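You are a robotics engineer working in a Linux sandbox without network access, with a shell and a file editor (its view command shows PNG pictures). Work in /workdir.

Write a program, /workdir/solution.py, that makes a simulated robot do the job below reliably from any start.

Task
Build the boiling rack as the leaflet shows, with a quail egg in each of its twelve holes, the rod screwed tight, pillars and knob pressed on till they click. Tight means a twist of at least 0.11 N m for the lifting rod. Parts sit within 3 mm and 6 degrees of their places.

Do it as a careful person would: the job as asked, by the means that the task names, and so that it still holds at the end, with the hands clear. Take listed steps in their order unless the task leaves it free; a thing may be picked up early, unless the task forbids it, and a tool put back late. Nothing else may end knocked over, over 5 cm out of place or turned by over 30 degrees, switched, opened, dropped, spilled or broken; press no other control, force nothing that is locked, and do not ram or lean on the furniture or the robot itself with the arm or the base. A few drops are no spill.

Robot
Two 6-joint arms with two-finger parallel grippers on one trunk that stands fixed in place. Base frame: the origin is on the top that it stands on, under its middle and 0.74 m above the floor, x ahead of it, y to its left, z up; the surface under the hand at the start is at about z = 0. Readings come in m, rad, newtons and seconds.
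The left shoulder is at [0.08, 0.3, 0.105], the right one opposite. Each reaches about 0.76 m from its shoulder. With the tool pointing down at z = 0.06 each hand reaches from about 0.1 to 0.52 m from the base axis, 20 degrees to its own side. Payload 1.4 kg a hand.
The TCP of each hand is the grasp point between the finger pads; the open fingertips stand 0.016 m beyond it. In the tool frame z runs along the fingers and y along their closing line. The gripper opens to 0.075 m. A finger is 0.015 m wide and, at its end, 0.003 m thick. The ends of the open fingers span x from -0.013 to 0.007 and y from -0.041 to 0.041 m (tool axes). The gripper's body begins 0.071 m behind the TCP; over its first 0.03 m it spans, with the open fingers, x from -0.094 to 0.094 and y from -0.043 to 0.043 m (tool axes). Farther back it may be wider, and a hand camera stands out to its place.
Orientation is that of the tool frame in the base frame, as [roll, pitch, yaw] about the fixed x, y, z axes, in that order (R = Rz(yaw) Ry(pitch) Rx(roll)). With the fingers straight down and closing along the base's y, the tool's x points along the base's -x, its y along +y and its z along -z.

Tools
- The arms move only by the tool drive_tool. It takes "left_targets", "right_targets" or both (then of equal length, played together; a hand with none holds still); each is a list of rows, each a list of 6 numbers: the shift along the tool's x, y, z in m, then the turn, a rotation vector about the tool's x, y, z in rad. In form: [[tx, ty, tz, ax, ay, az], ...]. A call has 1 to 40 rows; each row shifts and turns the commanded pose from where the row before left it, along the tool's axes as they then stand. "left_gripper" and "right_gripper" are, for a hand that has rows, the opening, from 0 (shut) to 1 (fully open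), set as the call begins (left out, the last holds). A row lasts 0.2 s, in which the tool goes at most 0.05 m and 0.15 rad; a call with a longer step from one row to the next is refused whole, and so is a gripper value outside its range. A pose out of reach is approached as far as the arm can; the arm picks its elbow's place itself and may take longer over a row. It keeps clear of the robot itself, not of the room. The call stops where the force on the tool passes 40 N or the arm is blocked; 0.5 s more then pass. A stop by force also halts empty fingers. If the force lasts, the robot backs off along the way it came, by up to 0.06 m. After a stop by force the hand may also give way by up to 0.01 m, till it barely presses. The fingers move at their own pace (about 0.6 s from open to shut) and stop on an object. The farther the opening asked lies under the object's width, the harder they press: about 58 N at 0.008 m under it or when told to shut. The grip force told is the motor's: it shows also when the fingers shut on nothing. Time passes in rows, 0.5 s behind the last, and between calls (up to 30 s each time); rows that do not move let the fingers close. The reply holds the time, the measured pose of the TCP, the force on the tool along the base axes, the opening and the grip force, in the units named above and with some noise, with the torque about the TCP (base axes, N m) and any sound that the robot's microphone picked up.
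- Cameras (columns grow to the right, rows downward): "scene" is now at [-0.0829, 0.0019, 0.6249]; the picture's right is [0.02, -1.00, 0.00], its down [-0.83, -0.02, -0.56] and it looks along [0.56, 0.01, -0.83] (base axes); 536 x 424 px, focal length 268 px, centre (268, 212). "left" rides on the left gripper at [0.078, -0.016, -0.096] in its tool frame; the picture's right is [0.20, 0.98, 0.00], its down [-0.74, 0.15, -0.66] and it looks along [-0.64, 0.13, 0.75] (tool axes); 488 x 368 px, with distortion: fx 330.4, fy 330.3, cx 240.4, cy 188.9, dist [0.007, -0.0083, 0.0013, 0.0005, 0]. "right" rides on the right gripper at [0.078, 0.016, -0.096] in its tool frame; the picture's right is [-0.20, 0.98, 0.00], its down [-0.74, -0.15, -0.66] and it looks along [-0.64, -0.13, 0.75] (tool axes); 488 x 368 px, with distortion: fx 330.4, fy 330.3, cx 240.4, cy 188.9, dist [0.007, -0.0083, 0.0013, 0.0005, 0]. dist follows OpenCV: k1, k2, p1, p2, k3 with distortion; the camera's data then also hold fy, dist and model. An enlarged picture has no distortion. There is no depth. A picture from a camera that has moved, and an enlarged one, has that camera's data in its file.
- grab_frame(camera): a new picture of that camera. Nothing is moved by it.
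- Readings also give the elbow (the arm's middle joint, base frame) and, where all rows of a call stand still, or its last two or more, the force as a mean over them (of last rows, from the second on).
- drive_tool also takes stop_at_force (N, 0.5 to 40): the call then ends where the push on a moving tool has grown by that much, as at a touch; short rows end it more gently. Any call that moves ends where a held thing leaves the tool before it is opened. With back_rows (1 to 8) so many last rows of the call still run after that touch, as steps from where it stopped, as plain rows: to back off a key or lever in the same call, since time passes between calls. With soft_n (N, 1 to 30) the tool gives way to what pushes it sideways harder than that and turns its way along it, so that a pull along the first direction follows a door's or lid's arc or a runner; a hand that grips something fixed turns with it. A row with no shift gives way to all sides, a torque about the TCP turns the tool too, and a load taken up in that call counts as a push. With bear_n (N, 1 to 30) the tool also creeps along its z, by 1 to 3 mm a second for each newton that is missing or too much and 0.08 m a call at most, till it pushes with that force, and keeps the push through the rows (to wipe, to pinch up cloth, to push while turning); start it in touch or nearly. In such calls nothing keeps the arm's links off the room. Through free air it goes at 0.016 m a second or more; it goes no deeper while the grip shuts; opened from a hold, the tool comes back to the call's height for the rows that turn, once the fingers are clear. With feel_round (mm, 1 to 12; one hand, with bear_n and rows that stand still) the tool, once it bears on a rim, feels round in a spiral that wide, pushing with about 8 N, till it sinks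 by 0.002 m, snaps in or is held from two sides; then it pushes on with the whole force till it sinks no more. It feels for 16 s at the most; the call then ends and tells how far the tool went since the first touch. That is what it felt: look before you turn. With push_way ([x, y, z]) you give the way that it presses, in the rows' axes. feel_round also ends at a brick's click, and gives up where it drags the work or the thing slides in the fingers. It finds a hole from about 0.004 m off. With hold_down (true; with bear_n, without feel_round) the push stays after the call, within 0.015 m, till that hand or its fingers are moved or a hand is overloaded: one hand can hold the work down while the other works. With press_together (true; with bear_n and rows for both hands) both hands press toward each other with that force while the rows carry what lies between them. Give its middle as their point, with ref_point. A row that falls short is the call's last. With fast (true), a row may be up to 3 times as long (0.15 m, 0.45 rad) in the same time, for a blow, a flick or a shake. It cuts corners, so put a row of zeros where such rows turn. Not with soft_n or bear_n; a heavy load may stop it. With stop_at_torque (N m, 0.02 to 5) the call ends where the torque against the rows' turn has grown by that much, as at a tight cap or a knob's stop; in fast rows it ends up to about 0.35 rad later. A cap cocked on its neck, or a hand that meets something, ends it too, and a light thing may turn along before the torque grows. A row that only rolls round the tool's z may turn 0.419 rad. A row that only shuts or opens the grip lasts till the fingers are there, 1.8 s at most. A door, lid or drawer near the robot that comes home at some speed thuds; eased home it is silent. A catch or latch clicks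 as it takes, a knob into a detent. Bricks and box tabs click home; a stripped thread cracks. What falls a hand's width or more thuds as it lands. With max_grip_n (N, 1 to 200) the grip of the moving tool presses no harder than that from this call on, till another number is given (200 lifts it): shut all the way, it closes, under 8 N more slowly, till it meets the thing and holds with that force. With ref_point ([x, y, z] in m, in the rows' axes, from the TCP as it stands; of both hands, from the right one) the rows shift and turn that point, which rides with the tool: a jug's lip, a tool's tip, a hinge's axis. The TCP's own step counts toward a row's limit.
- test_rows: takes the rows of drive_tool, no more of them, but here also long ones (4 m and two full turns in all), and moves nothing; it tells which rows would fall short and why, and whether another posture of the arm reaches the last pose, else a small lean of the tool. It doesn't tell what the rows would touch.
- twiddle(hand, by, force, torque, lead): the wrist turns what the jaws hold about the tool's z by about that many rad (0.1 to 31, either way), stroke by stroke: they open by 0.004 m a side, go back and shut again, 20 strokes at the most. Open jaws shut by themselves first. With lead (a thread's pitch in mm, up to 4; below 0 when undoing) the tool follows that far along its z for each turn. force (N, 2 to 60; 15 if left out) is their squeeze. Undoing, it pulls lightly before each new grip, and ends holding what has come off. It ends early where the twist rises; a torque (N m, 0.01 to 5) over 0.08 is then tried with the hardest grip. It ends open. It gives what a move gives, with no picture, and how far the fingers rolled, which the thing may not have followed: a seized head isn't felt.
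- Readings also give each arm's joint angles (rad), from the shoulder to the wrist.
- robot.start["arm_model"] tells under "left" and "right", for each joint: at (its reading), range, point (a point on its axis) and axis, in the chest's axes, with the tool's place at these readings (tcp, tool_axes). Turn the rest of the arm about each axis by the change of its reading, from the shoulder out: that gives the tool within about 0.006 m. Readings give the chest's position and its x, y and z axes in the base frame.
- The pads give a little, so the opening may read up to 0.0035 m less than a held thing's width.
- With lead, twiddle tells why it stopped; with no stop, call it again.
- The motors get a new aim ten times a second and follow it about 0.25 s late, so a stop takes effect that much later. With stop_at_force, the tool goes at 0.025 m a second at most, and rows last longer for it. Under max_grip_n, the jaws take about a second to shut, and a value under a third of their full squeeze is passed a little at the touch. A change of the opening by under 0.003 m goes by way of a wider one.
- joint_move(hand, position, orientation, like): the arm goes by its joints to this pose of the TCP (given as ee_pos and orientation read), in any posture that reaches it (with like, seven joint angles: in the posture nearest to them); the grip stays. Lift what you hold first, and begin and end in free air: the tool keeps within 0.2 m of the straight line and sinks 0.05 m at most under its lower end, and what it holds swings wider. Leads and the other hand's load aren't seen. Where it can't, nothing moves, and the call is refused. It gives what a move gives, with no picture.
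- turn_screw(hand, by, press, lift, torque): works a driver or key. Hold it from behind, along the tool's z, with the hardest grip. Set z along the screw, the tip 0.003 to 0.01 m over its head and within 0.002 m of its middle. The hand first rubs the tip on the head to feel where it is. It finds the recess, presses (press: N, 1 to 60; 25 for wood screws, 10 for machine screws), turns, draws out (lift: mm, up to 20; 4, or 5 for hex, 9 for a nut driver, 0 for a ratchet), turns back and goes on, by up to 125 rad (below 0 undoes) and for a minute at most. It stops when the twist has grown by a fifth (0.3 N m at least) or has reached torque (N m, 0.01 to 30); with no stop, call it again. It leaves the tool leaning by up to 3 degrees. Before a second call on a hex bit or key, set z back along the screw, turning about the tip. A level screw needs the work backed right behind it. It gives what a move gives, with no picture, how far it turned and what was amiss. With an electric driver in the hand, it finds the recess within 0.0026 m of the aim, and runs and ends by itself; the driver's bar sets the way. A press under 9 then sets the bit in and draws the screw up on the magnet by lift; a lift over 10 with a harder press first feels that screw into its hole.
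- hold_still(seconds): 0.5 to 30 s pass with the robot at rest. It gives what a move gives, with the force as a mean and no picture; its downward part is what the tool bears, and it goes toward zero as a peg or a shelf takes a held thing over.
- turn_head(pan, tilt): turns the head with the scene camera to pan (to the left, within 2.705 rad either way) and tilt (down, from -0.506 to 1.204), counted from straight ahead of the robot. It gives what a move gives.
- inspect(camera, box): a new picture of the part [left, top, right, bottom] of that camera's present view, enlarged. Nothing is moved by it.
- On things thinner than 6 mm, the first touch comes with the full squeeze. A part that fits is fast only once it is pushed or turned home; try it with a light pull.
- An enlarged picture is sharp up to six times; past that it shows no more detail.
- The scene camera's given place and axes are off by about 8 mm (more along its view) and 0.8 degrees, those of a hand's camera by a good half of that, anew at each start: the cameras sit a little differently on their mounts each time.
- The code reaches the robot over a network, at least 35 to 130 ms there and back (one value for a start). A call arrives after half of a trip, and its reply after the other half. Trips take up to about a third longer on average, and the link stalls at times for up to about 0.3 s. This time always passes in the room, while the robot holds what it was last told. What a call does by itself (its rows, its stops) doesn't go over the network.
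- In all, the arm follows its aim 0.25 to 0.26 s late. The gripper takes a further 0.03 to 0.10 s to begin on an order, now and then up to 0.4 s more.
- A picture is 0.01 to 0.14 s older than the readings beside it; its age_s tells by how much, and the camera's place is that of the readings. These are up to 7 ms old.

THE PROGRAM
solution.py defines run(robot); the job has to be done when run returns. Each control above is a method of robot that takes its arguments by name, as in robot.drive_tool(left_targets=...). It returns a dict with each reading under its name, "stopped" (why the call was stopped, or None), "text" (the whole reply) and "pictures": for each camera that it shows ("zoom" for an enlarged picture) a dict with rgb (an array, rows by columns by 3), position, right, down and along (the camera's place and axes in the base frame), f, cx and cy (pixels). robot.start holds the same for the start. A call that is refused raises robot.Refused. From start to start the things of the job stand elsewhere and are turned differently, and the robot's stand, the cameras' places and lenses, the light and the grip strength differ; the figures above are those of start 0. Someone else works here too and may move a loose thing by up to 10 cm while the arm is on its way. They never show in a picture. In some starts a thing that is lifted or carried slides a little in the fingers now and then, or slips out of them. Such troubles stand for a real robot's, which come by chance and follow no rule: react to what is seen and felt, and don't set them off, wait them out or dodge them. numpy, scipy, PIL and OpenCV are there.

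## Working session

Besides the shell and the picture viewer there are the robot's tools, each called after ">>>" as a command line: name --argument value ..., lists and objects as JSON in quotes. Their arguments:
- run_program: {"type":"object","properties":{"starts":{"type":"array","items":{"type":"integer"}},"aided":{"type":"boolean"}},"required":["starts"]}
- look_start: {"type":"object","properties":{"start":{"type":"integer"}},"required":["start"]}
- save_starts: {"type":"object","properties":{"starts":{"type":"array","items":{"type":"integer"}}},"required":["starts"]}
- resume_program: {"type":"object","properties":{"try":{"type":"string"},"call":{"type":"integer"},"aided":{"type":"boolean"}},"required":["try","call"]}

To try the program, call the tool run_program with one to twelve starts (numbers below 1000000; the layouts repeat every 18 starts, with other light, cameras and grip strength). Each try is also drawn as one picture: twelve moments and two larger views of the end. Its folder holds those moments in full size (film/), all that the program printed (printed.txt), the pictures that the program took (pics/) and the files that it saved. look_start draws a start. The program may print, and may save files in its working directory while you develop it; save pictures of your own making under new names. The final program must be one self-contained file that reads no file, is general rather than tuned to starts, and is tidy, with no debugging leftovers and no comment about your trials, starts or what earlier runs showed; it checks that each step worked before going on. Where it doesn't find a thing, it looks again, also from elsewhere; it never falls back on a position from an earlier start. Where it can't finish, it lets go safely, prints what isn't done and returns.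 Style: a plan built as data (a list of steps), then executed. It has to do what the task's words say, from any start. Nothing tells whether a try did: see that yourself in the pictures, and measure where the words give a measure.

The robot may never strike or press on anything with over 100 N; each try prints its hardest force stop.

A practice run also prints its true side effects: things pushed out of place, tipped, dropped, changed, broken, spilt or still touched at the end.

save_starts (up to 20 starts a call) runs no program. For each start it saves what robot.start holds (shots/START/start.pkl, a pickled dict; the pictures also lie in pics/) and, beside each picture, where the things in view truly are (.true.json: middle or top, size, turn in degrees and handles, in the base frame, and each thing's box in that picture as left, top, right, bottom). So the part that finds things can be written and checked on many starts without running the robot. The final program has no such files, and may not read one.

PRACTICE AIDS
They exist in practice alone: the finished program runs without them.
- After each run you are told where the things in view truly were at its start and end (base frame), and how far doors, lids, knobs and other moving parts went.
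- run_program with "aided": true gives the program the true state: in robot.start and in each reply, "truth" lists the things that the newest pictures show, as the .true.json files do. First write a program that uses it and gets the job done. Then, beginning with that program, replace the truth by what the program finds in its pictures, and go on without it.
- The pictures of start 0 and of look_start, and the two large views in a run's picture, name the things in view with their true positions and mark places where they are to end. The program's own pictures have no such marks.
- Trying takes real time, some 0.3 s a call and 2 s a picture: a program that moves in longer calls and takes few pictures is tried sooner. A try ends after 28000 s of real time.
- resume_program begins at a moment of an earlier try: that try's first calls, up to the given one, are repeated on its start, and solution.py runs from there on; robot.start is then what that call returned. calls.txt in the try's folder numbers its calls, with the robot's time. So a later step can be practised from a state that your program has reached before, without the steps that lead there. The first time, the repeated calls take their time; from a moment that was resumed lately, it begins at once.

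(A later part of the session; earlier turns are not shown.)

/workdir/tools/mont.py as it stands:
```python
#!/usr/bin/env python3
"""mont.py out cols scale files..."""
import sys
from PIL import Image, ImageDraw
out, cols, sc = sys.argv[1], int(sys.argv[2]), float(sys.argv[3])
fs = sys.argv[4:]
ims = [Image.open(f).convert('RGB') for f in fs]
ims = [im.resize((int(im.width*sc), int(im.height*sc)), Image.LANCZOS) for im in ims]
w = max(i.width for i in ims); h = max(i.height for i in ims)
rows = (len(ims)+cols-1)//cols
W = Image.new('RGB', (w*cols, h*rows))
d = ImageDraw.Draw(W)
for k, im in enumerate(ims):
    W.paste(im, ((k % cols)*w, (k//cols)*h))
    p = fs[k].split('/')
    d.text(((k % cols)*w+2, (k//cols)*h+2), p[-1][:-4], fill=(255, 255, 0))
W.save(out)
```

View /tmp/m.png

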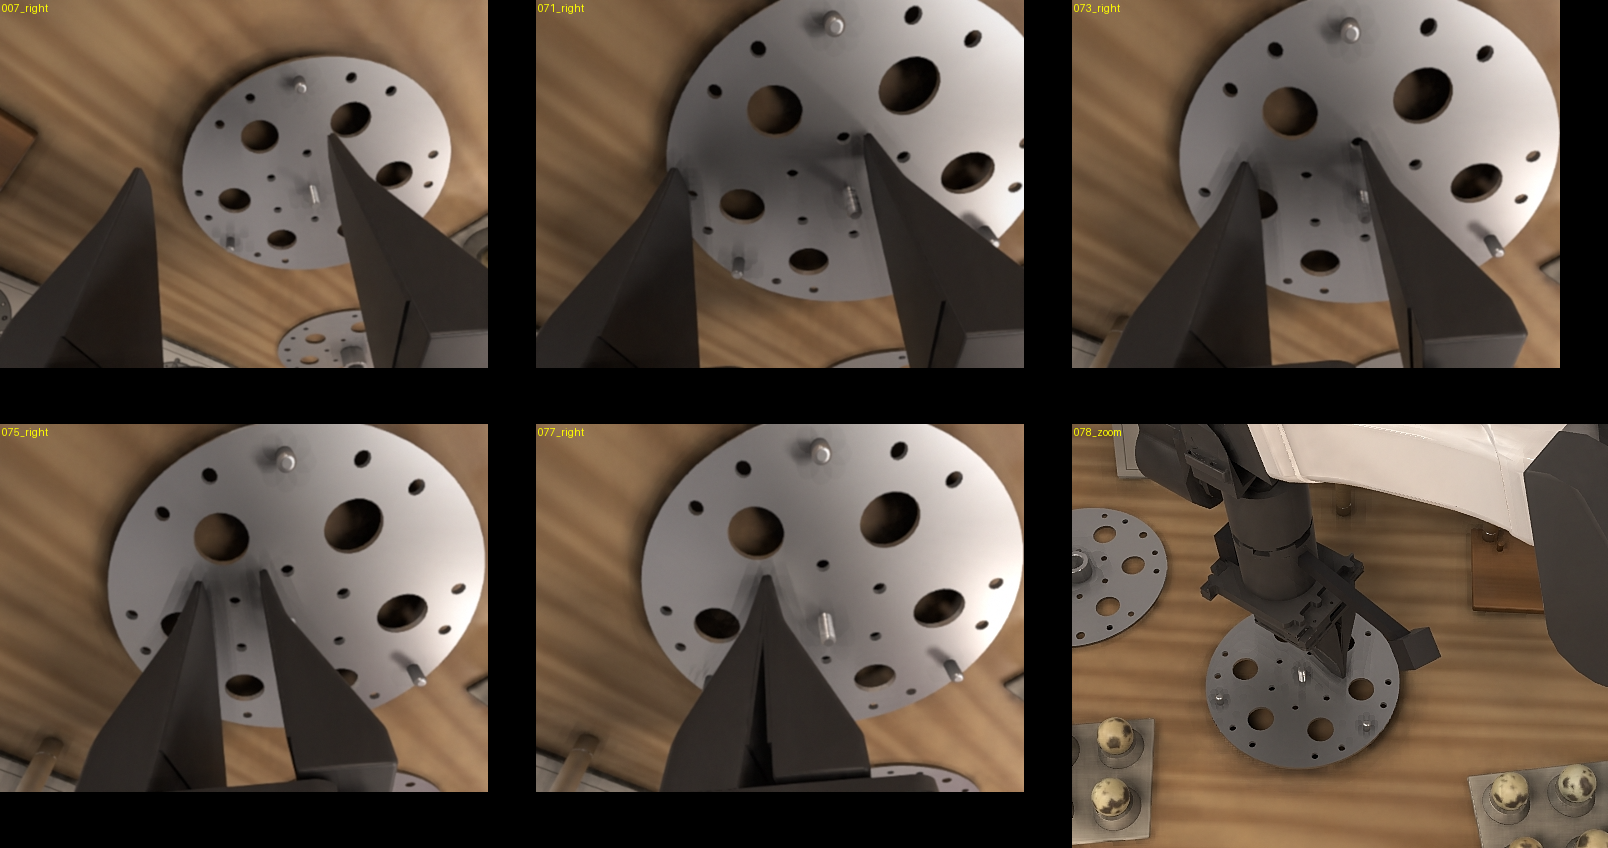

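```bash
cd /workdir; df -h . | tail -1; mkdir -p src exp
cat > exp/lib0.py <<'EOF'
import numpy as np, pickle, time, cv2
from scipy.spatial.transform import Rotation as Rot
def rot(v): return cv2.Rodrigues(np.asarray(v,float))[0]
def rotvec(R): return Rot.from_matrix(R).as_rotvec()
SIX=[0,1,3,4,5,6]
class Kin:
    def __init__(s,m,chest):
        k=SIX
        s.at=np.array(m['at'])[k]; s.rng=np.array(m['range'])[k]; s.pt=np.array(m['point'])[k]+chest; s.ax=np.array(m['axis'])[k]; s.ax/=np.linalg.norm(s.ax,axis=1)[:,None]
        s.tcp=np.array(m['tcp'])+chest; s.R0=Rot.from_matrix(np.array(m['tool_axes']).T).as_matrix()
    def fk(s,q,jac=False):
        R=np.eye(3);t=np.zeros(3);A=[];P=[]
        for i in range(6):
            A.append(R@s.ax[i]);P.append(R@s.pt[i]+t)
            Ri=rot(s.ax[i]*(q[i]-s.at[i])); t=t+R@(s.pt[i]-Ri@s.pt[i]); R=R@Ri
        p=R@s.tcp+t;R=R@s.R0
        if jac: return p,R,np.vstack([np.cross(A,p-np.array(P)).T,np.array(A).T]),np.array(P)
        return p,R
    def ik(s,p,R,q,margin=0.04):
        q=np.array(q)
        for i in range(60):
            p0,R0,J,_=s.fk(q,True)
            e=np.r_[p-p0,rotvec(R@R0.T)]
            if np.linalg.norm(e)<1e-6: return q if np.all(q>s.rng[:,0]+margin) and np.all(q<s.rng[:,1]-margin) else None
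            d=J.T@np.linalg.solve(J@J.T+1e-6*np.eye(6),e); q=q+d*min(1,0.3/np.abs(d).max())
def Rdown(yaw,pitch=0,roll=0):
    return rot([0,0,yaw])@rot([0,-pitch,0])@rot([roll,0,0])@np.diag([-1.,1,-1])
class Rig:
    def __init__(s,robot):
        s.robot=robot; s.r=st=robot.start; s.log=[]; s.keep('start',{},st)
        s.K={h:Kin(st['arm_model'][h],np.array(st['chest position'])) for h in('left','right')}
        s.qc={h:s.K[h].at.copy() for h in s.K}
    def keep(s,name,k,r):
        d={a:b for a,b in r.items() if a!='pictures'}
        d['pictures']={c:{a:b for a,b in p.items() if a!='rgb'} for c,p in r.get('pictures',{}).items()}
        s.log.append((name,k,d,{h:q.copy() for h,q in getattr(s,'qc',{}).items()}))
    def call(s,name,**k):
        r=getattr(s.robot,name)(**k); s.keep(name,k,r)
        if 'left_ee_pos' in r: s.r=r
        if r.get('stopped'): print(name,'stopped',r['stopped'])
        return r
    def q(s,h): return np.array(s.r[h+'_joint angles'])[SIX]
    def rows(s,h,qs):
        K=s.K[h]; rows=[]
        for q in qs:
            q0=s.qc[h]; n=1
            while True:
                P=[K.fk(q0+(q-q0)*i/n) for i in range(n+1)]
                rr=[np.r_[a[1].T@(b[0]-a[0]),rotvec(a[1].T@b[1])] for a,b in zip(P,P[1:])]
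                if all(np.linalg.norm(x[:3])<0.045 and np.linalg.norm(x[3:])<0.145 for x in rr): break
                n+=1
            rows+=[x.tolist() for x in rr]; s.qc[h]=np.array(q,float)
        return rows
    def go(s,paths,**k):
        rows={h:s.rows(h,qs) for h,qs in paths.items()}
        n=max(map(len,rows.values()))
        for h in rows: rows[h]+=[[0.]*6]*(n-len(rows[h]))
        for i in range(0,n,40):
            r=s.call('drive_tool',**{h+'_targets':rows[h][i:i+40] for h in rows},**k)
        for h in rows:
            if np.abs(s.q(h)-s.qc[h]).max()>0.04:
                print('resync',h,s.q(h)-s.qc[h],[l for l in r['text'].split('\n') if 'short' in l]); s.qc[h]=s.q(h)
        return r
    def save(s):
        pickle.dump(s.log,open('log.pkl','wb')); print(' '*3000)
EOF
cat > exp/e1.py <<'EOF'
def run(robot):
    t0=time.time()
    g=Rig(robot); rng=np.random.default_rng(1)
    T=robot.start['truth']; base=np.array(T[0]['centre']); tier=np.array(T[1]['centre'])
    park={h:np.array([-0.2,-0.45,1.6,1.4,1.57,0]) for h in g.K}
    up={h:g.K[h].at+np.array([0,-0.15,-0.05,0,0,0]) for h in g.K}
    g.go({h:[up[h],park[h]] for h in g.K})
    p=g.call('grab_frame',camera='scene')['pictures']['scene']
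    def proj(p,X):
        d=X-p['position']; z=d@p['along']; return np.array([p['cx']+p['f']*(d@p['right'])/z,p['cy']+p['f']*(d@p['down'])/z]),z
    def zoom(cam,p,X,rad):
        u,z=proj(p,X); H,W=p['rgb'].shape[:2]; b=min(H/2,p['f']*rad/z); a=b*W/H
        u=np.clip(u,[a,b],[W-a,H-b])
        return g.call('inspect',camera=cam,box=[int(u[0]-a),int(u[1]-b),int(u[0]+a),int(u[1]+b)])
    zoom('scene',p,base,0.09); zoom('scene',p,tier,0.09)
    y0=tier[1]-0.25
    for x in (0.2,0.5):
        for y in (0.25,-0.03,-0.32): zoom('scene',p,np.array([x,y+y0,0.02]),0.16)
    for h,sg in (('left',1),('right',-1)):
        K=g.K[h]; n=0
        cand=[]
        while len(cand)<14:
            pos=np.array([rng.uniform(0.17,0.42),sg*rng.uniform(-0.08,0.3),rng.uniform(0.11,0.18)])
            if pos[0]>0.3 and pos[1]<y0-0.1: pos[2]=0.185
            if pos[1]>y0+0.3: continue
            d=base-pos; dist=np.hypot(*d[:2])
            if dist<0.03: continue
            R=Rdown(np.arctan2(d[1],d[0])+rng.normal()*0.1,rng.uniform(-0.05,0.3),rng.normal()*0.08)
            q=K.ik(pos,R,K.at)
            if q is None or np.arctan2(dist+0.078,pos[2]+0.08)>1.05: continue
            cand.append(q)
        cand.sort(key=lambda q:q[5])
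        lift=np.array([0,-0.12,-0.1,0,0,0])
        for q in cand:
            g.go({h:[g.qc[h]+lift,q+lift,q]})
            p=g.call('grab_frame',camera=h)['pictures'][h]
            zoom(h,p,base,0.08)
        hd=np.arctan2(base[1]-sg*0.3,base[0]-0.06)
        for pitch in np.arange(0,0.5,0.05):
            q=K.ik(np.r_[base[:2]-0.03*np.array([np.cos(hd),np.sin(hd)]),0.10],Rdown(hd,pitch),K.at,0.1)
            if q is not None: break
        g.go({h:[g.qc[h]+lift,q+lift,q]})
        for i in range(14):
            g.go({h:[q+rng.normal(size=6)*np.array([1,1,1,2,2,2])*0.012]},**{h+'_gripper':[1,0.6,0.35,0.2,0.0,1][min(i,5)]})
            g.call('grab_frame',camera=h)
        g.go({h:[g.qc[h]+2*lift,park[h]]})
    g.call('turn_head',pan=0,tilt=0.2); g.call('grab_frame',camera='scene')
    print(t0,time.time())
    g.save()
EOF
cat exp/lib0.py exp/e1.py > solution.py; python3 - <<'EOF'
import sys; sys.path.insert(0,'exp')
from lib0 import *
np.set_printoptions(suppress=True,precision=3,linewidth=200)
for i in range(18):
    st=pickle.load(open(f'shots/{i}/start.pkl','rb'))
    p=st['pictures']
    print(i,st['left_ee_pos'],st['right_ee_pos'],st['head pan, tilt'],p['scene']['position'],p['scene']['f'],p['left']['f'],p['right']['f'],p['left']['rgb'].shape[:2],st['chest position'])
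    for h in ('left','right'):
        R=Rot.from_euler('xyz',st[h+'_orientation']).as_matrix(); c=p[h]
        if i<4: print('   ',R.T@(c['position']-st[h+'_ee_pos']),R.T@c['along'],c['cx'],c['cy'],c['dist'])
for h in ('left','right'):
    K=Kin(st['arm_model'][h],np.array(st['chest position']))
    print(K.fk(np.array([-0.2,-0.45,1.6,1.4,1.57,0]))[0],K.fk(K.at+np.array([0,-0.15,-0.05,0,0,0]))[0])
EOF
```

```text
/dev/vda        252G  1.4G   80G   2% /
0 [0.3967, 0.2958, 0.1288] [0.3879, -0.2213, 0.1242] [0.024, 0.974] [-0.083  0.002  0.625] 267.5 330.4 330.4 (368, 488) [0.0, -0.0, 0.1051]
    [ 0.078 -0.017 -0.096] [-0.643  0.134  0.754] 240.4 188.9 [ 0.007 -0.008  0.001  0.001  0.   ]
    [ 0.078  0.016 -0.096] [-0.643 -0.134  0.754] 240.4 188.9 [ 0.007 -0.008  0.001  0.001  0.   ]
1 [0.3871, 0.2211, 0.1327] [0.397, -0.2958, 0.121] [-0.164, 0.991] [-0.085 -0.013  0.624] 269.4 330.4 330.4 (368, 488) [-0.0001, -0.0001, 0.105]
    [ 0.078 -0.015 -0.097] [-0.642  0.133  0.755] 240.4 188.9 [ 0.007 -0.008  0.001  0.001  0.   ]
    [ 0.079  0.016 -0.096] [-0.643 -0.133  0.755] 240.4 188.9 [ 0.007 -0.008  0.001  0.001  0.   ]
2 [0.3951, 0.2956, 0.1158] [0.3972, -0.2959, 0.1214] [0.051, 0.984] [-0.084  0.004  0.624] 255.0 330.4 330.4 (368, 488) [0.0, 0.0001, 0.105]
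    [ 0.079 -0.016 -0.097] [-0.642  0.132  0.755] 240.4 188.9 [ 0.007 -0.008  0.001  0.001  0.   ]
    [ 0.079  0.016 -0.096] [-0.643 -0.134  0.754] 240.4 188.9 [ 0.007 -0.008  0.001  0.001  0.   ]
3 [0.3868, 0.221, 0.1283] [0.3992, -0.2967, 0.1261] [-0.133, 0.969] [-0.083 -0.01   0.625] 258.6 330.4 330.4 (368, 488) [-0.0, 0.0001, 0.1048]
    [ 0.079 -0.015 -0.096] [-0.643  0.133  0.754] 240.4 188.9 [ 0.007 -0.008  0.001  0.001  0.   ]
    [ 0.079  0.016 -0.096] [-0.642 -0.134  0.755] 240.4 188.9 [ 0.007 -0.008  0.001  0.001  0.   ]
4 [0.3861, 0.2214, 0.1334] [0.3965, -0.2965, 0.1238] [-0.08, 0.908] [-0.079 -0.007  0.63 ] 208.1 330.4 330.4 (368, 488) [0.0002, 0.0, 0.105]
5 [0.297, 0.2431, 0.1375] [0.1603, -0.5414, 0.1321] [-0.368, 1.068] [-0.094 -0.025  0.618] 276.7 330.4 330.4 (368, 488) [-0.0001, -0.0, 0.1051]
6 [0.3979, 0.2962, 0.1077] [0.3961, -0.2959, 0.1218] [-0.101, 1.049] [-0.089 -0.007  0.619] 235.9 330.4 330.4 (368, 488) [0.0001, 0.0001, 0.105]
7 [0.3844, 0.2209, 0.1427] [0.3972, -0.296, 0.1213] [-0.068, 0.977] [-0.083 -0.005  0.625] 253.0 330.4 330.4 (368, 488) [0.0, -0.0001, 0.1047]
8 [0.3983, 0.2956, 0.1188] [0.3882, -0.2213, 0.1227] [0.058, 0.986] [-0.084  0.004  0.624] 225.5 330.4 330.4 (368, 488) [-0.0, -0.0001, 0.1054]
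9 [0.3861, 0.2209, 0.1348] [0.3952, -0.2958, 0.1237] [-0.11, 0.998] [-0.085 -0.008  0.623] 226.8 330.4 330.4 (368, 488) [-0.0, 0.0002, 0.1051]
10 [0.3986, 0.2954, 0.1156] [0.3968, -0.2955, 0.1216] [0.009, 1.063] [-0.089  0.001  0.618] 237.1 330.4 330.4 (368, 488) [-0.0002, 0.0, 0.105]
11 [0.3876, 0.2212, 0.1256] [0.3969, -0.296, 0.1208] [-0.119, 1.016] [-0.086 -0.009  0.622] 278.1 330.4 330.4 (368, 488) [0.0001, -0.0001, 0.1048]
12 [0.3965, 0.296, 0.116] [0.3973, -0.2966, 0.1218] [-0.003, 0.991] [-0.084 -0.     0.623] 251.0 330.4 330.4 (368, 488) [0.0001, 0.0, 0.1049]
13 [0.3875, 0.2207, 0.1271] [0.3976, -0.2966, 0.1204] [-0.159, 0.986] [-0.085 -0.012  0.624] 206.0 330.4 330.4 (368, 488) [0.0, -0.0001, 0.105]
14 [0.3964, 0.2963, 0.1147] [0.3969, -0.2958, 0.1206] [-0.164, 0.965] [-0.083 -0.013  0.625] 258.8 330.4 330.4 (368, 488) [0.0001, -0.0001, 0.105]
15 [0.3966, 0.2959, 0.1263] [0.3989, -0.2961, 0.1266] [0.208, 0.93] [-0.082  0.017  0.628] 203.1 330.4 330.4 (368, 488) [-0.0001, -0.0, 0.105]
16 [0.398, 0.2961, 0.1103] [0.3964, -0.2964, 0.1251] [0.197, 0.883] [-0.079  0.016  0.632] 205.7 330.4 330.4 (368, 488) [-0.0, 0.0, 0.1051]
17 [0.3871, 0.2205, 0.1298] [0.3955, -0.2964, 0.1236] [-0.204, 0.904] [-0.08  -0.017  0.63 ] 245.4 330.4 330.4 (368, 488) [0.0, 0.0, 0.105]
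[0.258 0.34  0.274] [0.389 0.22  0.189]
[ 0.258 -0.34   0.274] [ 0.398 -0.296  0.182]
```

>>> run_program --starts '[0,1,3,14]' --aided true

```text
start 0: the program ran to its end; ended at 120 s after 156 calls; force stops 0; side effects: none; picture: runs/004_start0/film.png
truly, at the start (base frame, m): egg rack base middle [0.277, 0.055, 0.016], turned -95.0 degrees; upper egg tier middle [0.396, 0.265, 0.01], turned 102.0 degrees; fresh quail egg middle [0.164, 0.29, 0.023], turned 133.0 degrees; fresh quail egg middle [0.213, 0.296, 0.023], turned 145.0 degrees; fresh quail egg middle [0.169, 0.24, 0.023], turned 56.0 degrees; fresh quail egg middle [0.219, 0.246, 0.023], turned -171.0 degrees; fresh quail egg middle [0.175, 0.191, 0.023], turned 12.0 degrees; fresh quail egg middle [0.225, 0.196, 0.023], turned -140.0 degrees; fresh quail egg middle [0.138, -0.108, 0.023], turned 4.0 degrees; fresh quail egg middle [0.187, -0.101, 0.023], turned 10.0 degrees; fresh quail egg middle [0.145, -0.157, 0.023], turned 13.0 degrees; fresh quail egg middle [0.194, -0.15, 0.023], turned 119.0 degrees; fresh quail egg middle [0.152, -0.207, 0.023], turned -132.0 degrees; fresh quail egg middle [0.201, -0.2, 0.023], turned 69.0 degrees; rack pillar middle [0.478, 0.031, 0.028], turned 116.0 degrees; rack pillar middle [0.443, -0.104, 0.036], turned -7.0 degrees
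truly, at the end (base frame, m): egg rack base middle [0.277, 0.055, 0.016], turned -95.0 degrees; upper egg tier middle [0.396, 0.265, 0.01], turned 102.0 degrees; fresh quail egg middle [0.187, -0.101, 0.023], turned 10.0 degrees; rack pillar middle [0.443, -0.104, 0.036], turned -7.0 degrees; rack pillar middle [0.273, -0.235, 0.028], turned -127.0 degrees; lifting rod middle [0.423, -0.262, 0.071], turned -92.0 degrees; rack knob middle [0.554, -0.224, 0.013], turned 95.0 degrees; pulp egg holder middle [0.194, 0.243, 0.007], turned -83.0 degrees; pulp egg holder middle [0.169, -0.154, 0.007], turned -82.0 degrees; peg board middle [0.406, -0.191, 0.009], turned -92.0 degrees

start 1: the program ran to its end; ended at 111 s after 156 calls; force stops 0; side effects: none; picture: runs/004_start1/film.png
truly, at the start (base frame, m): egg rack base middle [0.355, -0.04, 0.016], turned -89.0 degrees; upper egg tier middle [0.433, 0.179, 0.01], turned -172.0 degrees; fresh quail egg middle [0.165, 0.205, 0.023], turned 149.0 degrees; fresh quail egg middle [0.211, 0.223, 0.023], turned 161.0 degrees; fresh quail egg middle [0.184, 0.158, 0.023], turned 71.0 degrees; fresh quail egg middle [0.23, 0.177, 0.023], turned -155.0 degrees; fresh quail egg middle [0.202, 0.112, 0.023], turned 27.0 degrees; fresh quail egg middle [0.249, 0.131, 0.023], turned -124.0 degrees; fresh quail egg middle [0.211, -0.211, 0.023], turned 6.0 degrees; fresh quail egg middle [0.26, -0.203, 0.023], turned 12.0 degrees; fresh quail egg middle [0.219, -0.261, 0.023], turned 15.0 degrees; fresh quail egg middle [0.268, -0.252, 0.023], turned 120.0 degrees; fresh quail egg middle [0.228, -0.31, 0.023], turned -130.0 degrees; fresh quail egg middle [0.277, -0.302, 0.023], turned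 71.0 degrees; rack pillar middle [0.19, -0.015, 0.028], turned -57.0 degrees; rack pillar middle [0.452, -0.121, 0.007], turned -180.0 degrees
truly, at the end (base frame, m): egg rack base middle [0.355, -0.04, 0.016], turned -89.0 degrees; rack pillar middle [0.452, -0.121, 0.007], turned -180.0 degrees; rack pillar middle [0.421, -0.435, 0.028], turned -123.0 degrees; lifting rod middle [0.472, -0.333, 0.071], turned -90.0 degrees; rack knob middle [0.343, -0.209, 0.013], turned 105.0 degrees; pulp egg holder middle [0.244, -0.256, 0.007], turned -80.0 degrees; peg board middle [0.452, -0.263, 0.009], turned -90.0 degrees

start 3: the program ran to its end; ended at 116 s after 156 calls; force stops 0; side effects: none; picture: runs/004_start3/film.png
truly, at the start (base frame, m): egg rack base middle [0.273, -0.07, 0.016], turned -94.0 degrees; upper egg tier middle [0.443, 0.14, 0.01], turned -104.0 degrees; fresh quail egg middle [0.226, 0.193, 0.023], turned 114.0 degrees; fresh quail egg middle [0.275, 0.182, 0.023], turned 126.0 degrees; fresh quail egg middle [0.215, 0.144, 0.023], turned 37.0 degrees; fresh quail egg middle [0.264, 0.133, 0.023], turned 170.0 degrees; fresh quail egg middle [0.204, 0.095, 0.023], turned -7.0 degrees; fresh quail egg middle [0.253, 0.084, 0.023], turned -159.0 degrees; fresh quail egg middle [0.236, -0.242, 0.023], turned -2.0 degrees; fresh quail egg middle [0.286, -0.241, 0.023], turned 3.0 degrees; fresh quail egg middle [0.238, -0.292, 0.023], turned 7.0 degrees; fresh quail egg middle [0.288, -0.291, 0.023], turned 112.0 degrees; fresh quail egg middle [0.239, -0.342, 0.023], turned -138.0 degrees; fresh quail egg middle [0.289, -0.341, 0.023], turned 63.0 degrees; rack pillar middle [0.119, -0.189, 0.028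], turned -175.0 degrees; rack pillar middle [0.634, -0.324, 0.028], turned -79.0 degrees
truly, at the end (base frame, m): egg rack base middle [0.273, -0.07, 0.016], turned -94.0 degrees; upper egg tier middle [0.443, 0.14, 0.01], turned -104.0 degrees; fresh quail egg middle [0.236, -0.242, 0.023], turned -2.0 degrees; fresh quail egg middle [0.286, -0.241, 0.023], turned 3.0 degrees; rack pillar middle [0.634, -0.324, 0.028], turned -79.0 degrees; rack pillar middle [0.585, -0.332, 0.028], turned 34.0 degrees; lifting rod middle [0.449, -0.302, 0.071], turned -111.0 degrees; pulp egg holder middle [0.263, -0.292, 0.007], turned -88.0 degrees; peg board middle [0.456, -0.229, 0.009], turned -111.0 degrees

start 14: the program ran to its end; ended at 109 s after 156 calls; force stops 0; side effects: none; picture: runs/004_start14/film.png
truly, at the start (base frame, m): egg rack base middle [0.421, 0.041, 0.016], turned -92.0 degrees; upper egg tier middle [0.444, 0.223, 0.01], turned -94.0 degrees; fresh quail egg middle [0.173, 0.215, 0.023], turned 106.0 degrees; fresh quail egg middle [0.22, 0.197, 0.023], turned 118.0 degrees; fresh quail egg middle [0.155, 0.168, 0.023], turned 29.0 degrees; fresh quail egg middle [0.202, 0.15, 0.023], turned 162.0 degrees; fresh quail egg middle [0.138, 0.121, 0.023], turned -15.0 degrees; fresh quail egg middle [0.184, 0.103, 0.023], turned -167.0 degrees; fresh quail egg middle [0.242, -0.111, 0.023], turned -1.0 degrees; fresh quail egg middle [0.292, -0.108, 0.023], turned 5.0 degrees; fresh quail egg middle [0.245, -0.161, 0.023], turned 9.0 degrees; fresh quail egg middle [0.296, -0.158, 0.023], turned 114.0 degrees; fresh quail egg middle [0.249, -0.211, 0.023], turned -136.0 degrees; fresh quail egg middle [0.298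, -0.208, 0.023], turned 65.0 degrees; rack pillar middle [0.237, -0.053, 0.028], turned -25.0 degrees; rack pillar middle [0.154, -0.1, 0.028], turned 125.0 degrees
truly, at the end (base frame, m): egg rack base middle [0.421, 0.041, 0.016], turned -92.0 degrees; upper egg tier middle [0.444, 0.223, 0.01], turned -94.0 degrees; lifting rod middle [0.442, -0.258, 0.071], turned -78.0 degrees; pot support arm middle [0.395, 0.459, 0.073], turned -90.0 degrees; peg board middle [0.408, -0.194, 0.009], turned -78.0 degrees
```

```bash
cd /workdir; cat runs/00[4-7]*/printed.txt | cut -c1-300 | sed 's/  */ /g'; ls runs
```

```text
1797946785.6868339 1797947054.8057613
 
1797946781.7397685 1797947045.9508953
 
1797946780.981584 1797947043.136598
 
1797946785.4696538 1797947056.0559978
 
002_start0
003_start0
004_start0
004_start1
004_start14
004_start3
```

```bash
cd /workdir; cd runs/004_start1/pics; ls *.png | head -20 | xargs; ../../../tools/mont.py /tmp/m.png 3 1 $(ls *.png | sed -n '4p;7,12p') $(ls *.png | tail -1) ../../004_start3/pics/$(ls *.png | sed -n '12p'); python3 - <<'EOF'
import pickle
seen={}
for s in (0,1,3,14):
    for l in pickle.load(open(f'/workdir/runs/004_start{s}/log.pkl','rb')):
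        for t in l[2].get('truth',[]): seen.setdefault(t['name'],t)
for t in seen.values(): print(t)
EOF
```

```text
000_left.png 000_right.png 000_scene.png 002_scene.png 003_zoom.png 004_zoom.png 005_zoom.png 006_zoom.png 007_zoom.png 008_zoom.png 009_zoom.png 010_zoom.png 013_left.png 014_zoom.png 016_left.png 017_zoom.png 019_left.png 020_zoom.png 023_left.png 024_zoom.png
{'name': 'egg rack base', 'centre': [0.277, 0.055, 0.016], 'size': [0.156, 0.154, 0.031], 'yaw': -95.0, 'tilt': 0, 'foot_top_z': [0.0, 0.031]}
{'name': 'upper egg tier', 'centre': [0.396, 0.265, 0.01], 'size': [0.156, 0.154, 0.02], 'yaw': 102.0, 'tilt': 0, 'foot_top_z': [0.0, 0.02]}
{'name': 'fresh quail egg', 'centre': [0.164, 0.29, 0.023], 'size': [0.034, 0.027, 0.027], 'yaw': 133.0, 'tilt': 90, 'foot_top_z': [0.006, 0.04]}
{'name': 'rack pillar', 'centre': [0.478, 0.031, 0.028], 'size': [0.014, 0.014, 0.056], 'yaw': 116.0, 'tilt': 0, 'foot_top_z': [0.0, 0.056]}
{'name': 'rack knob', 'centre': [0.554, -0.224, 0.013], 'size': [0.032, 0.031, 0.026], 'yaw': 95.0, 'tilt': 0, 'foot_top_z': [0.0, 0.026]}
{'name': 'pulp egg holder', 'centre': [0.194, 0.243, 0.007], 'size': [0.15, 0.1, 0.014], 'yaw': -83.0, 'tilt': 0, 'foot_top_z': [0.0, 0.014]}
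{'name': 'peg board', 'centre': [0.406, -0.191, 0.009], 'size': [0.21, 0.09, 0.017], 'yaw': -92.0, 'tilt': 0, 'foot_top_z': [0.0, 0.017]}
{'name': 'lifting rod', 'centre': [0.472, -0.333, 0.071], 'size': [0.024, 0.023, 0.125], 'yaw': -90.0, 'tilt': 0, 'foot_top_z': [0.008, 0.133]}
{'name': 'pot support arm', 'centre': [0.395, 0.459, 0.073], 'size': [0.047, 0.008, 0.115], 'yaw': -90.0, 'tilt': 1, 'foot_top_z': [0.015, 0.131]}
```

View /tmp/m.png

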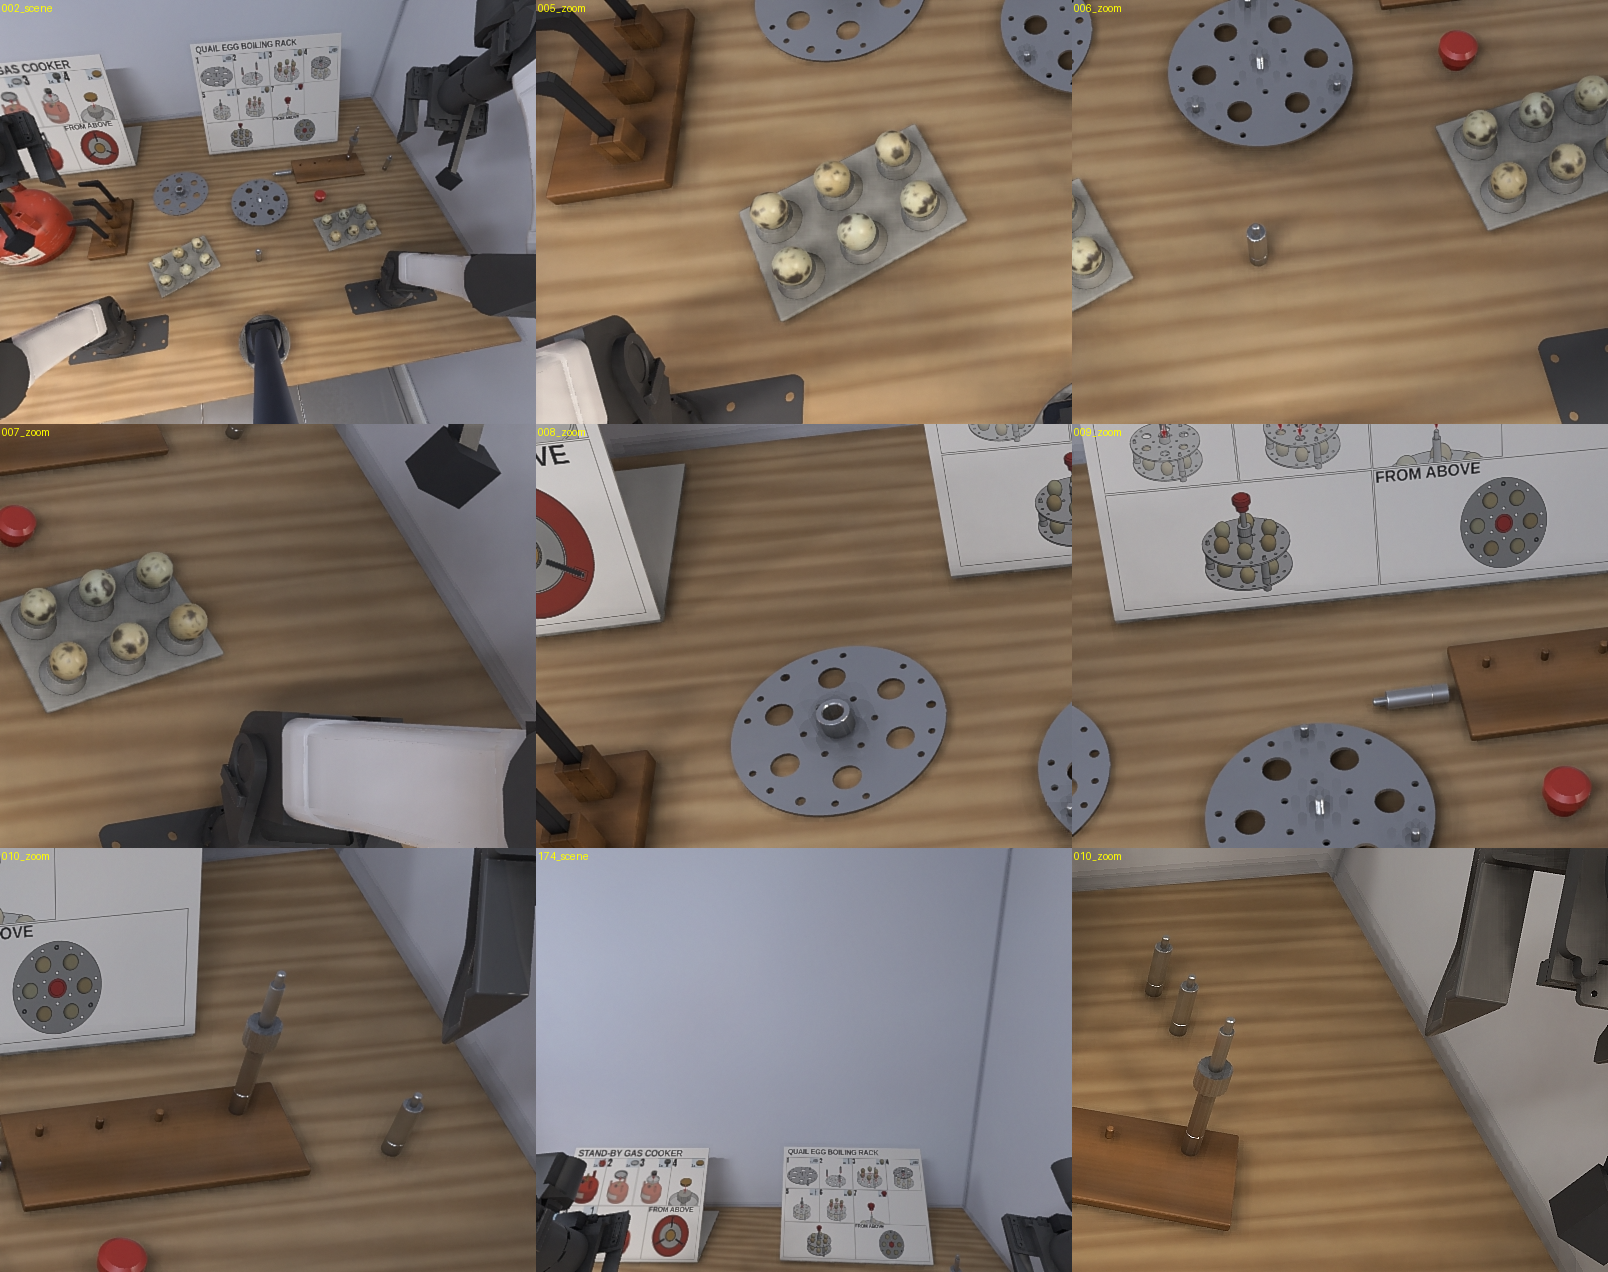

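```bash
cd /workdir; cat > tools/data0.py <<'EOF'
import sys,glob,pickle,os; sys.path.insert(0,'/workdir/exp')
from lib0 import *
np.set_printoptions(suppress=True,precision=3,linewidth=200)
def load(run):
    L=pickle.load(open(f'/workdir/runs/{run}/log.pkl','rb'))
    fs=[f for f in sorted(glob.glob(f'/workdir/runs/{run}/pics/*.png'),key=lambda f:int(os.path.basename(f).split('_')[0])) if not os.path.basename(f).startswith('000')]
    out=[];last=L[0][2]
    for name,k,r,qc in L[1:]:
        if 'left_ee_pos' in r: last=r
        for c,p in r['pictures'].items():
            p=dict(p); p['file']=fs[len(out)]; p['rgb']=cv2.imread(p['file'])[:,:,::-1].copy(); p['cam']=k['camera']; p['zoom']=c=='zoom'; p['read']=last; p['qc']=qc; p['truth']=r.get('truth')
            out.append(p)
    return L,out
class Cam:
    def __init__(s,p):
        s.rgb=p['rgb']; s.p=np.array(p['position'],float); s.R=Rot.from_matrix(np.array([p['right'],p['down'],p['along']]).T).as_matrix()
        s.f=np.array([p['f'],p.get('fy',p['f'])]); s.c=np.array([p['cx'],p['cy']])-0.5; s.dist=np.array(p.get('dist',[0]*5),float)
    def px(s,Xc):
        x=Xc[...,0]/Xc[...,2];y=Xc[...,1]/Xc[...,2];r2=x*x+y*y;k1,k2,p1,p2,k3=s.dist
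        g=1+r2*(k1+r2*(k2+r2*k3))
        return np.stack([x*g+2*p1*x*y+p2*(r2+2*x*x),y*g+p1*(r2+2*y*y)+2*p2*x*y],-1)*s.f+s.c
    def proj(s,X): return s.px((X-s.p)@s.R)
EOF
cat > /tmp/a.py <<'EOF'
import sys; sys.path.insert(0,'tools')
from data0 import *
L,P=load('004_start0')
ims=[]
for p,c,z in ((P[1],[0.277,0.055],0.014),(P[2],[0.396,0.265],0.002)):
    C=Cam(p); g=(np.arange(800)-400)*0.00025
    X=np.stack(np.broadcast_arrays(c[0]+g[None,:],c[1]-g[:,None],z),-1)
    u=C.proj(X).astype(np.float32); im=cv2.remap(C.rgb,u[...,0],u[...,1],cv2.INTER_CUBIC); ims.append(im)
    f=im.astype(float); m=((f[...,2]/(f[...,0]+1)>0.8)&(f[...,2]>45)).astype(np.uint8)
    cs,hh=cv2.findContours(m,cv2.RETR_CCOMP,cv2.CHAIN_APPROX_NONE)
    big=max(range(len(cs)),key=lambda i:cv2.contourArea(cs[i])); e0=cv2.fitEllipse(cs[big]); print(e0, np.array(e0[1])/4)
    E=[cv2.fitEllipse(c) for i,c in enumerate(cs) if hh[0][i][3]==big and len(c)>30]
    c0=np.mean([e[0] for e in E if e[1][0]>65],0)
    sc=156/np.max(e0[1])
    for r in sorted([(round(np.hypot(*(e[0]-c0))*sc/10),round(np.degrees(np.arctan2(c0[1]-e[0][1],e[0][0]-c0[0])),1),round(np.hypot(*(e[0]-c0))*sc,1),round(e[1][0]*sc,1),round(e[1][1]*sc,1)) for e in E]): print(*r[1:],end=' | ')
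    print()
cv2.imwrite('/tmp/m.png',np.hstack(ims)[:,:,::-1])
EOF
python3 /tmp/a.py; cd runs/004_start3/pics;  ../../../tools/mont.py /tmp/m1.png 4 0.8 $(ls *.png | sed -n '15,16p;27,28p;41,45p;57,58p;86p')
```

```text
((376.9777526855469, 433.1669616699219), (625.3540649414062, 627.9442138671875), 150.19839477539062) [156.339 156.986]
-126.5 26.4 3.9 5.0 | -66.8 25.7 3.9 4.9 | -5.5 25.2 3.7 5.1 | 56.3 25.4 3.6 5.0 | 116.5 26.3 3.9 5.1 | 175.0 26.8 4.0 5.0 | -155.2 48.0 20.9 21.1 | -95.1 48.0 20.9 21.1 | -35.2 48.1 20.9 21.2 | 24.8 48.0 20.9 21.2 | 84.9 48.1 21.0 21.2 | 144.8 48.1 20.9 21.2 | -164.3 69.4 4.9 5.2 | -146.4 69.1 5.0 5.5 | -126.5 69.2 1.5 3.7 | -104.7 69.1 4.2 5.1 | -86.1 69.1 5.3 5.5 | -44.6 68.5 3.7 5.0 | -26.5 68.4 3.7 4.9 | -5.7 67.7 3.7 4.8 | 15.9 68.7 4.7 5.2 | 34.1 68.8 4.7 5.5 | 76.6 68.7 3.9 5.0 | 94.5 69.0 4.2 5.4 | 136.2 69.3 4.8 5.2 | 154.2 69.6 4.2 5.3 | 
((380.4853820800781, 432.60546875), (623.2947387695312, 626.1294555664062), 129.2971649169922) [155.824 156.532]
-89.6 10.7 1.9 8.5 | 26.0 8.1 1.6 7.9 | -167.9 25.9 5.5 5.6 | -107.4 25.9 5.6 5.7 | -47.2 26.1 5.5 5.7 | 72.4 26.1 5.5 5.8 | 132.1 26.1 5.6 5.7 | -137.6 48.0 21.2 21.4 | -77.5 48.1 21.3 21.5 | -17.7 48.2 21.2 21.3 | 42.4 48.0 21.2 21.4 | 102.5 48.1 21.2 21.5 | 162.3 48.2 21.2 21.5 | -167.7 68.1 7.8 7.8 | -146.7 69.0 5.6 5.7 | -128.6 69.0 5.5 5.6 | -86.5 69.1 5.4 5.5 | -68.5 69.2 5.6 5.7 | -47.5 68.3 7.7 7.8 | -26.6 69.3 5.3 5.3 | -8.6 69.2 5.3 5.5 | 33.3 69.1 5.5 5.6 | 51.4 69.1 5.6 5.7 | 72.4 68.1 7.8 8.0 | 93.4 69.1 5.6 5.7 | 111.5 69.2 5.6 5.7 | 153.3 69.2 5.6 5.7 | 171.2 69.1 5.5 5.7 | 
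```

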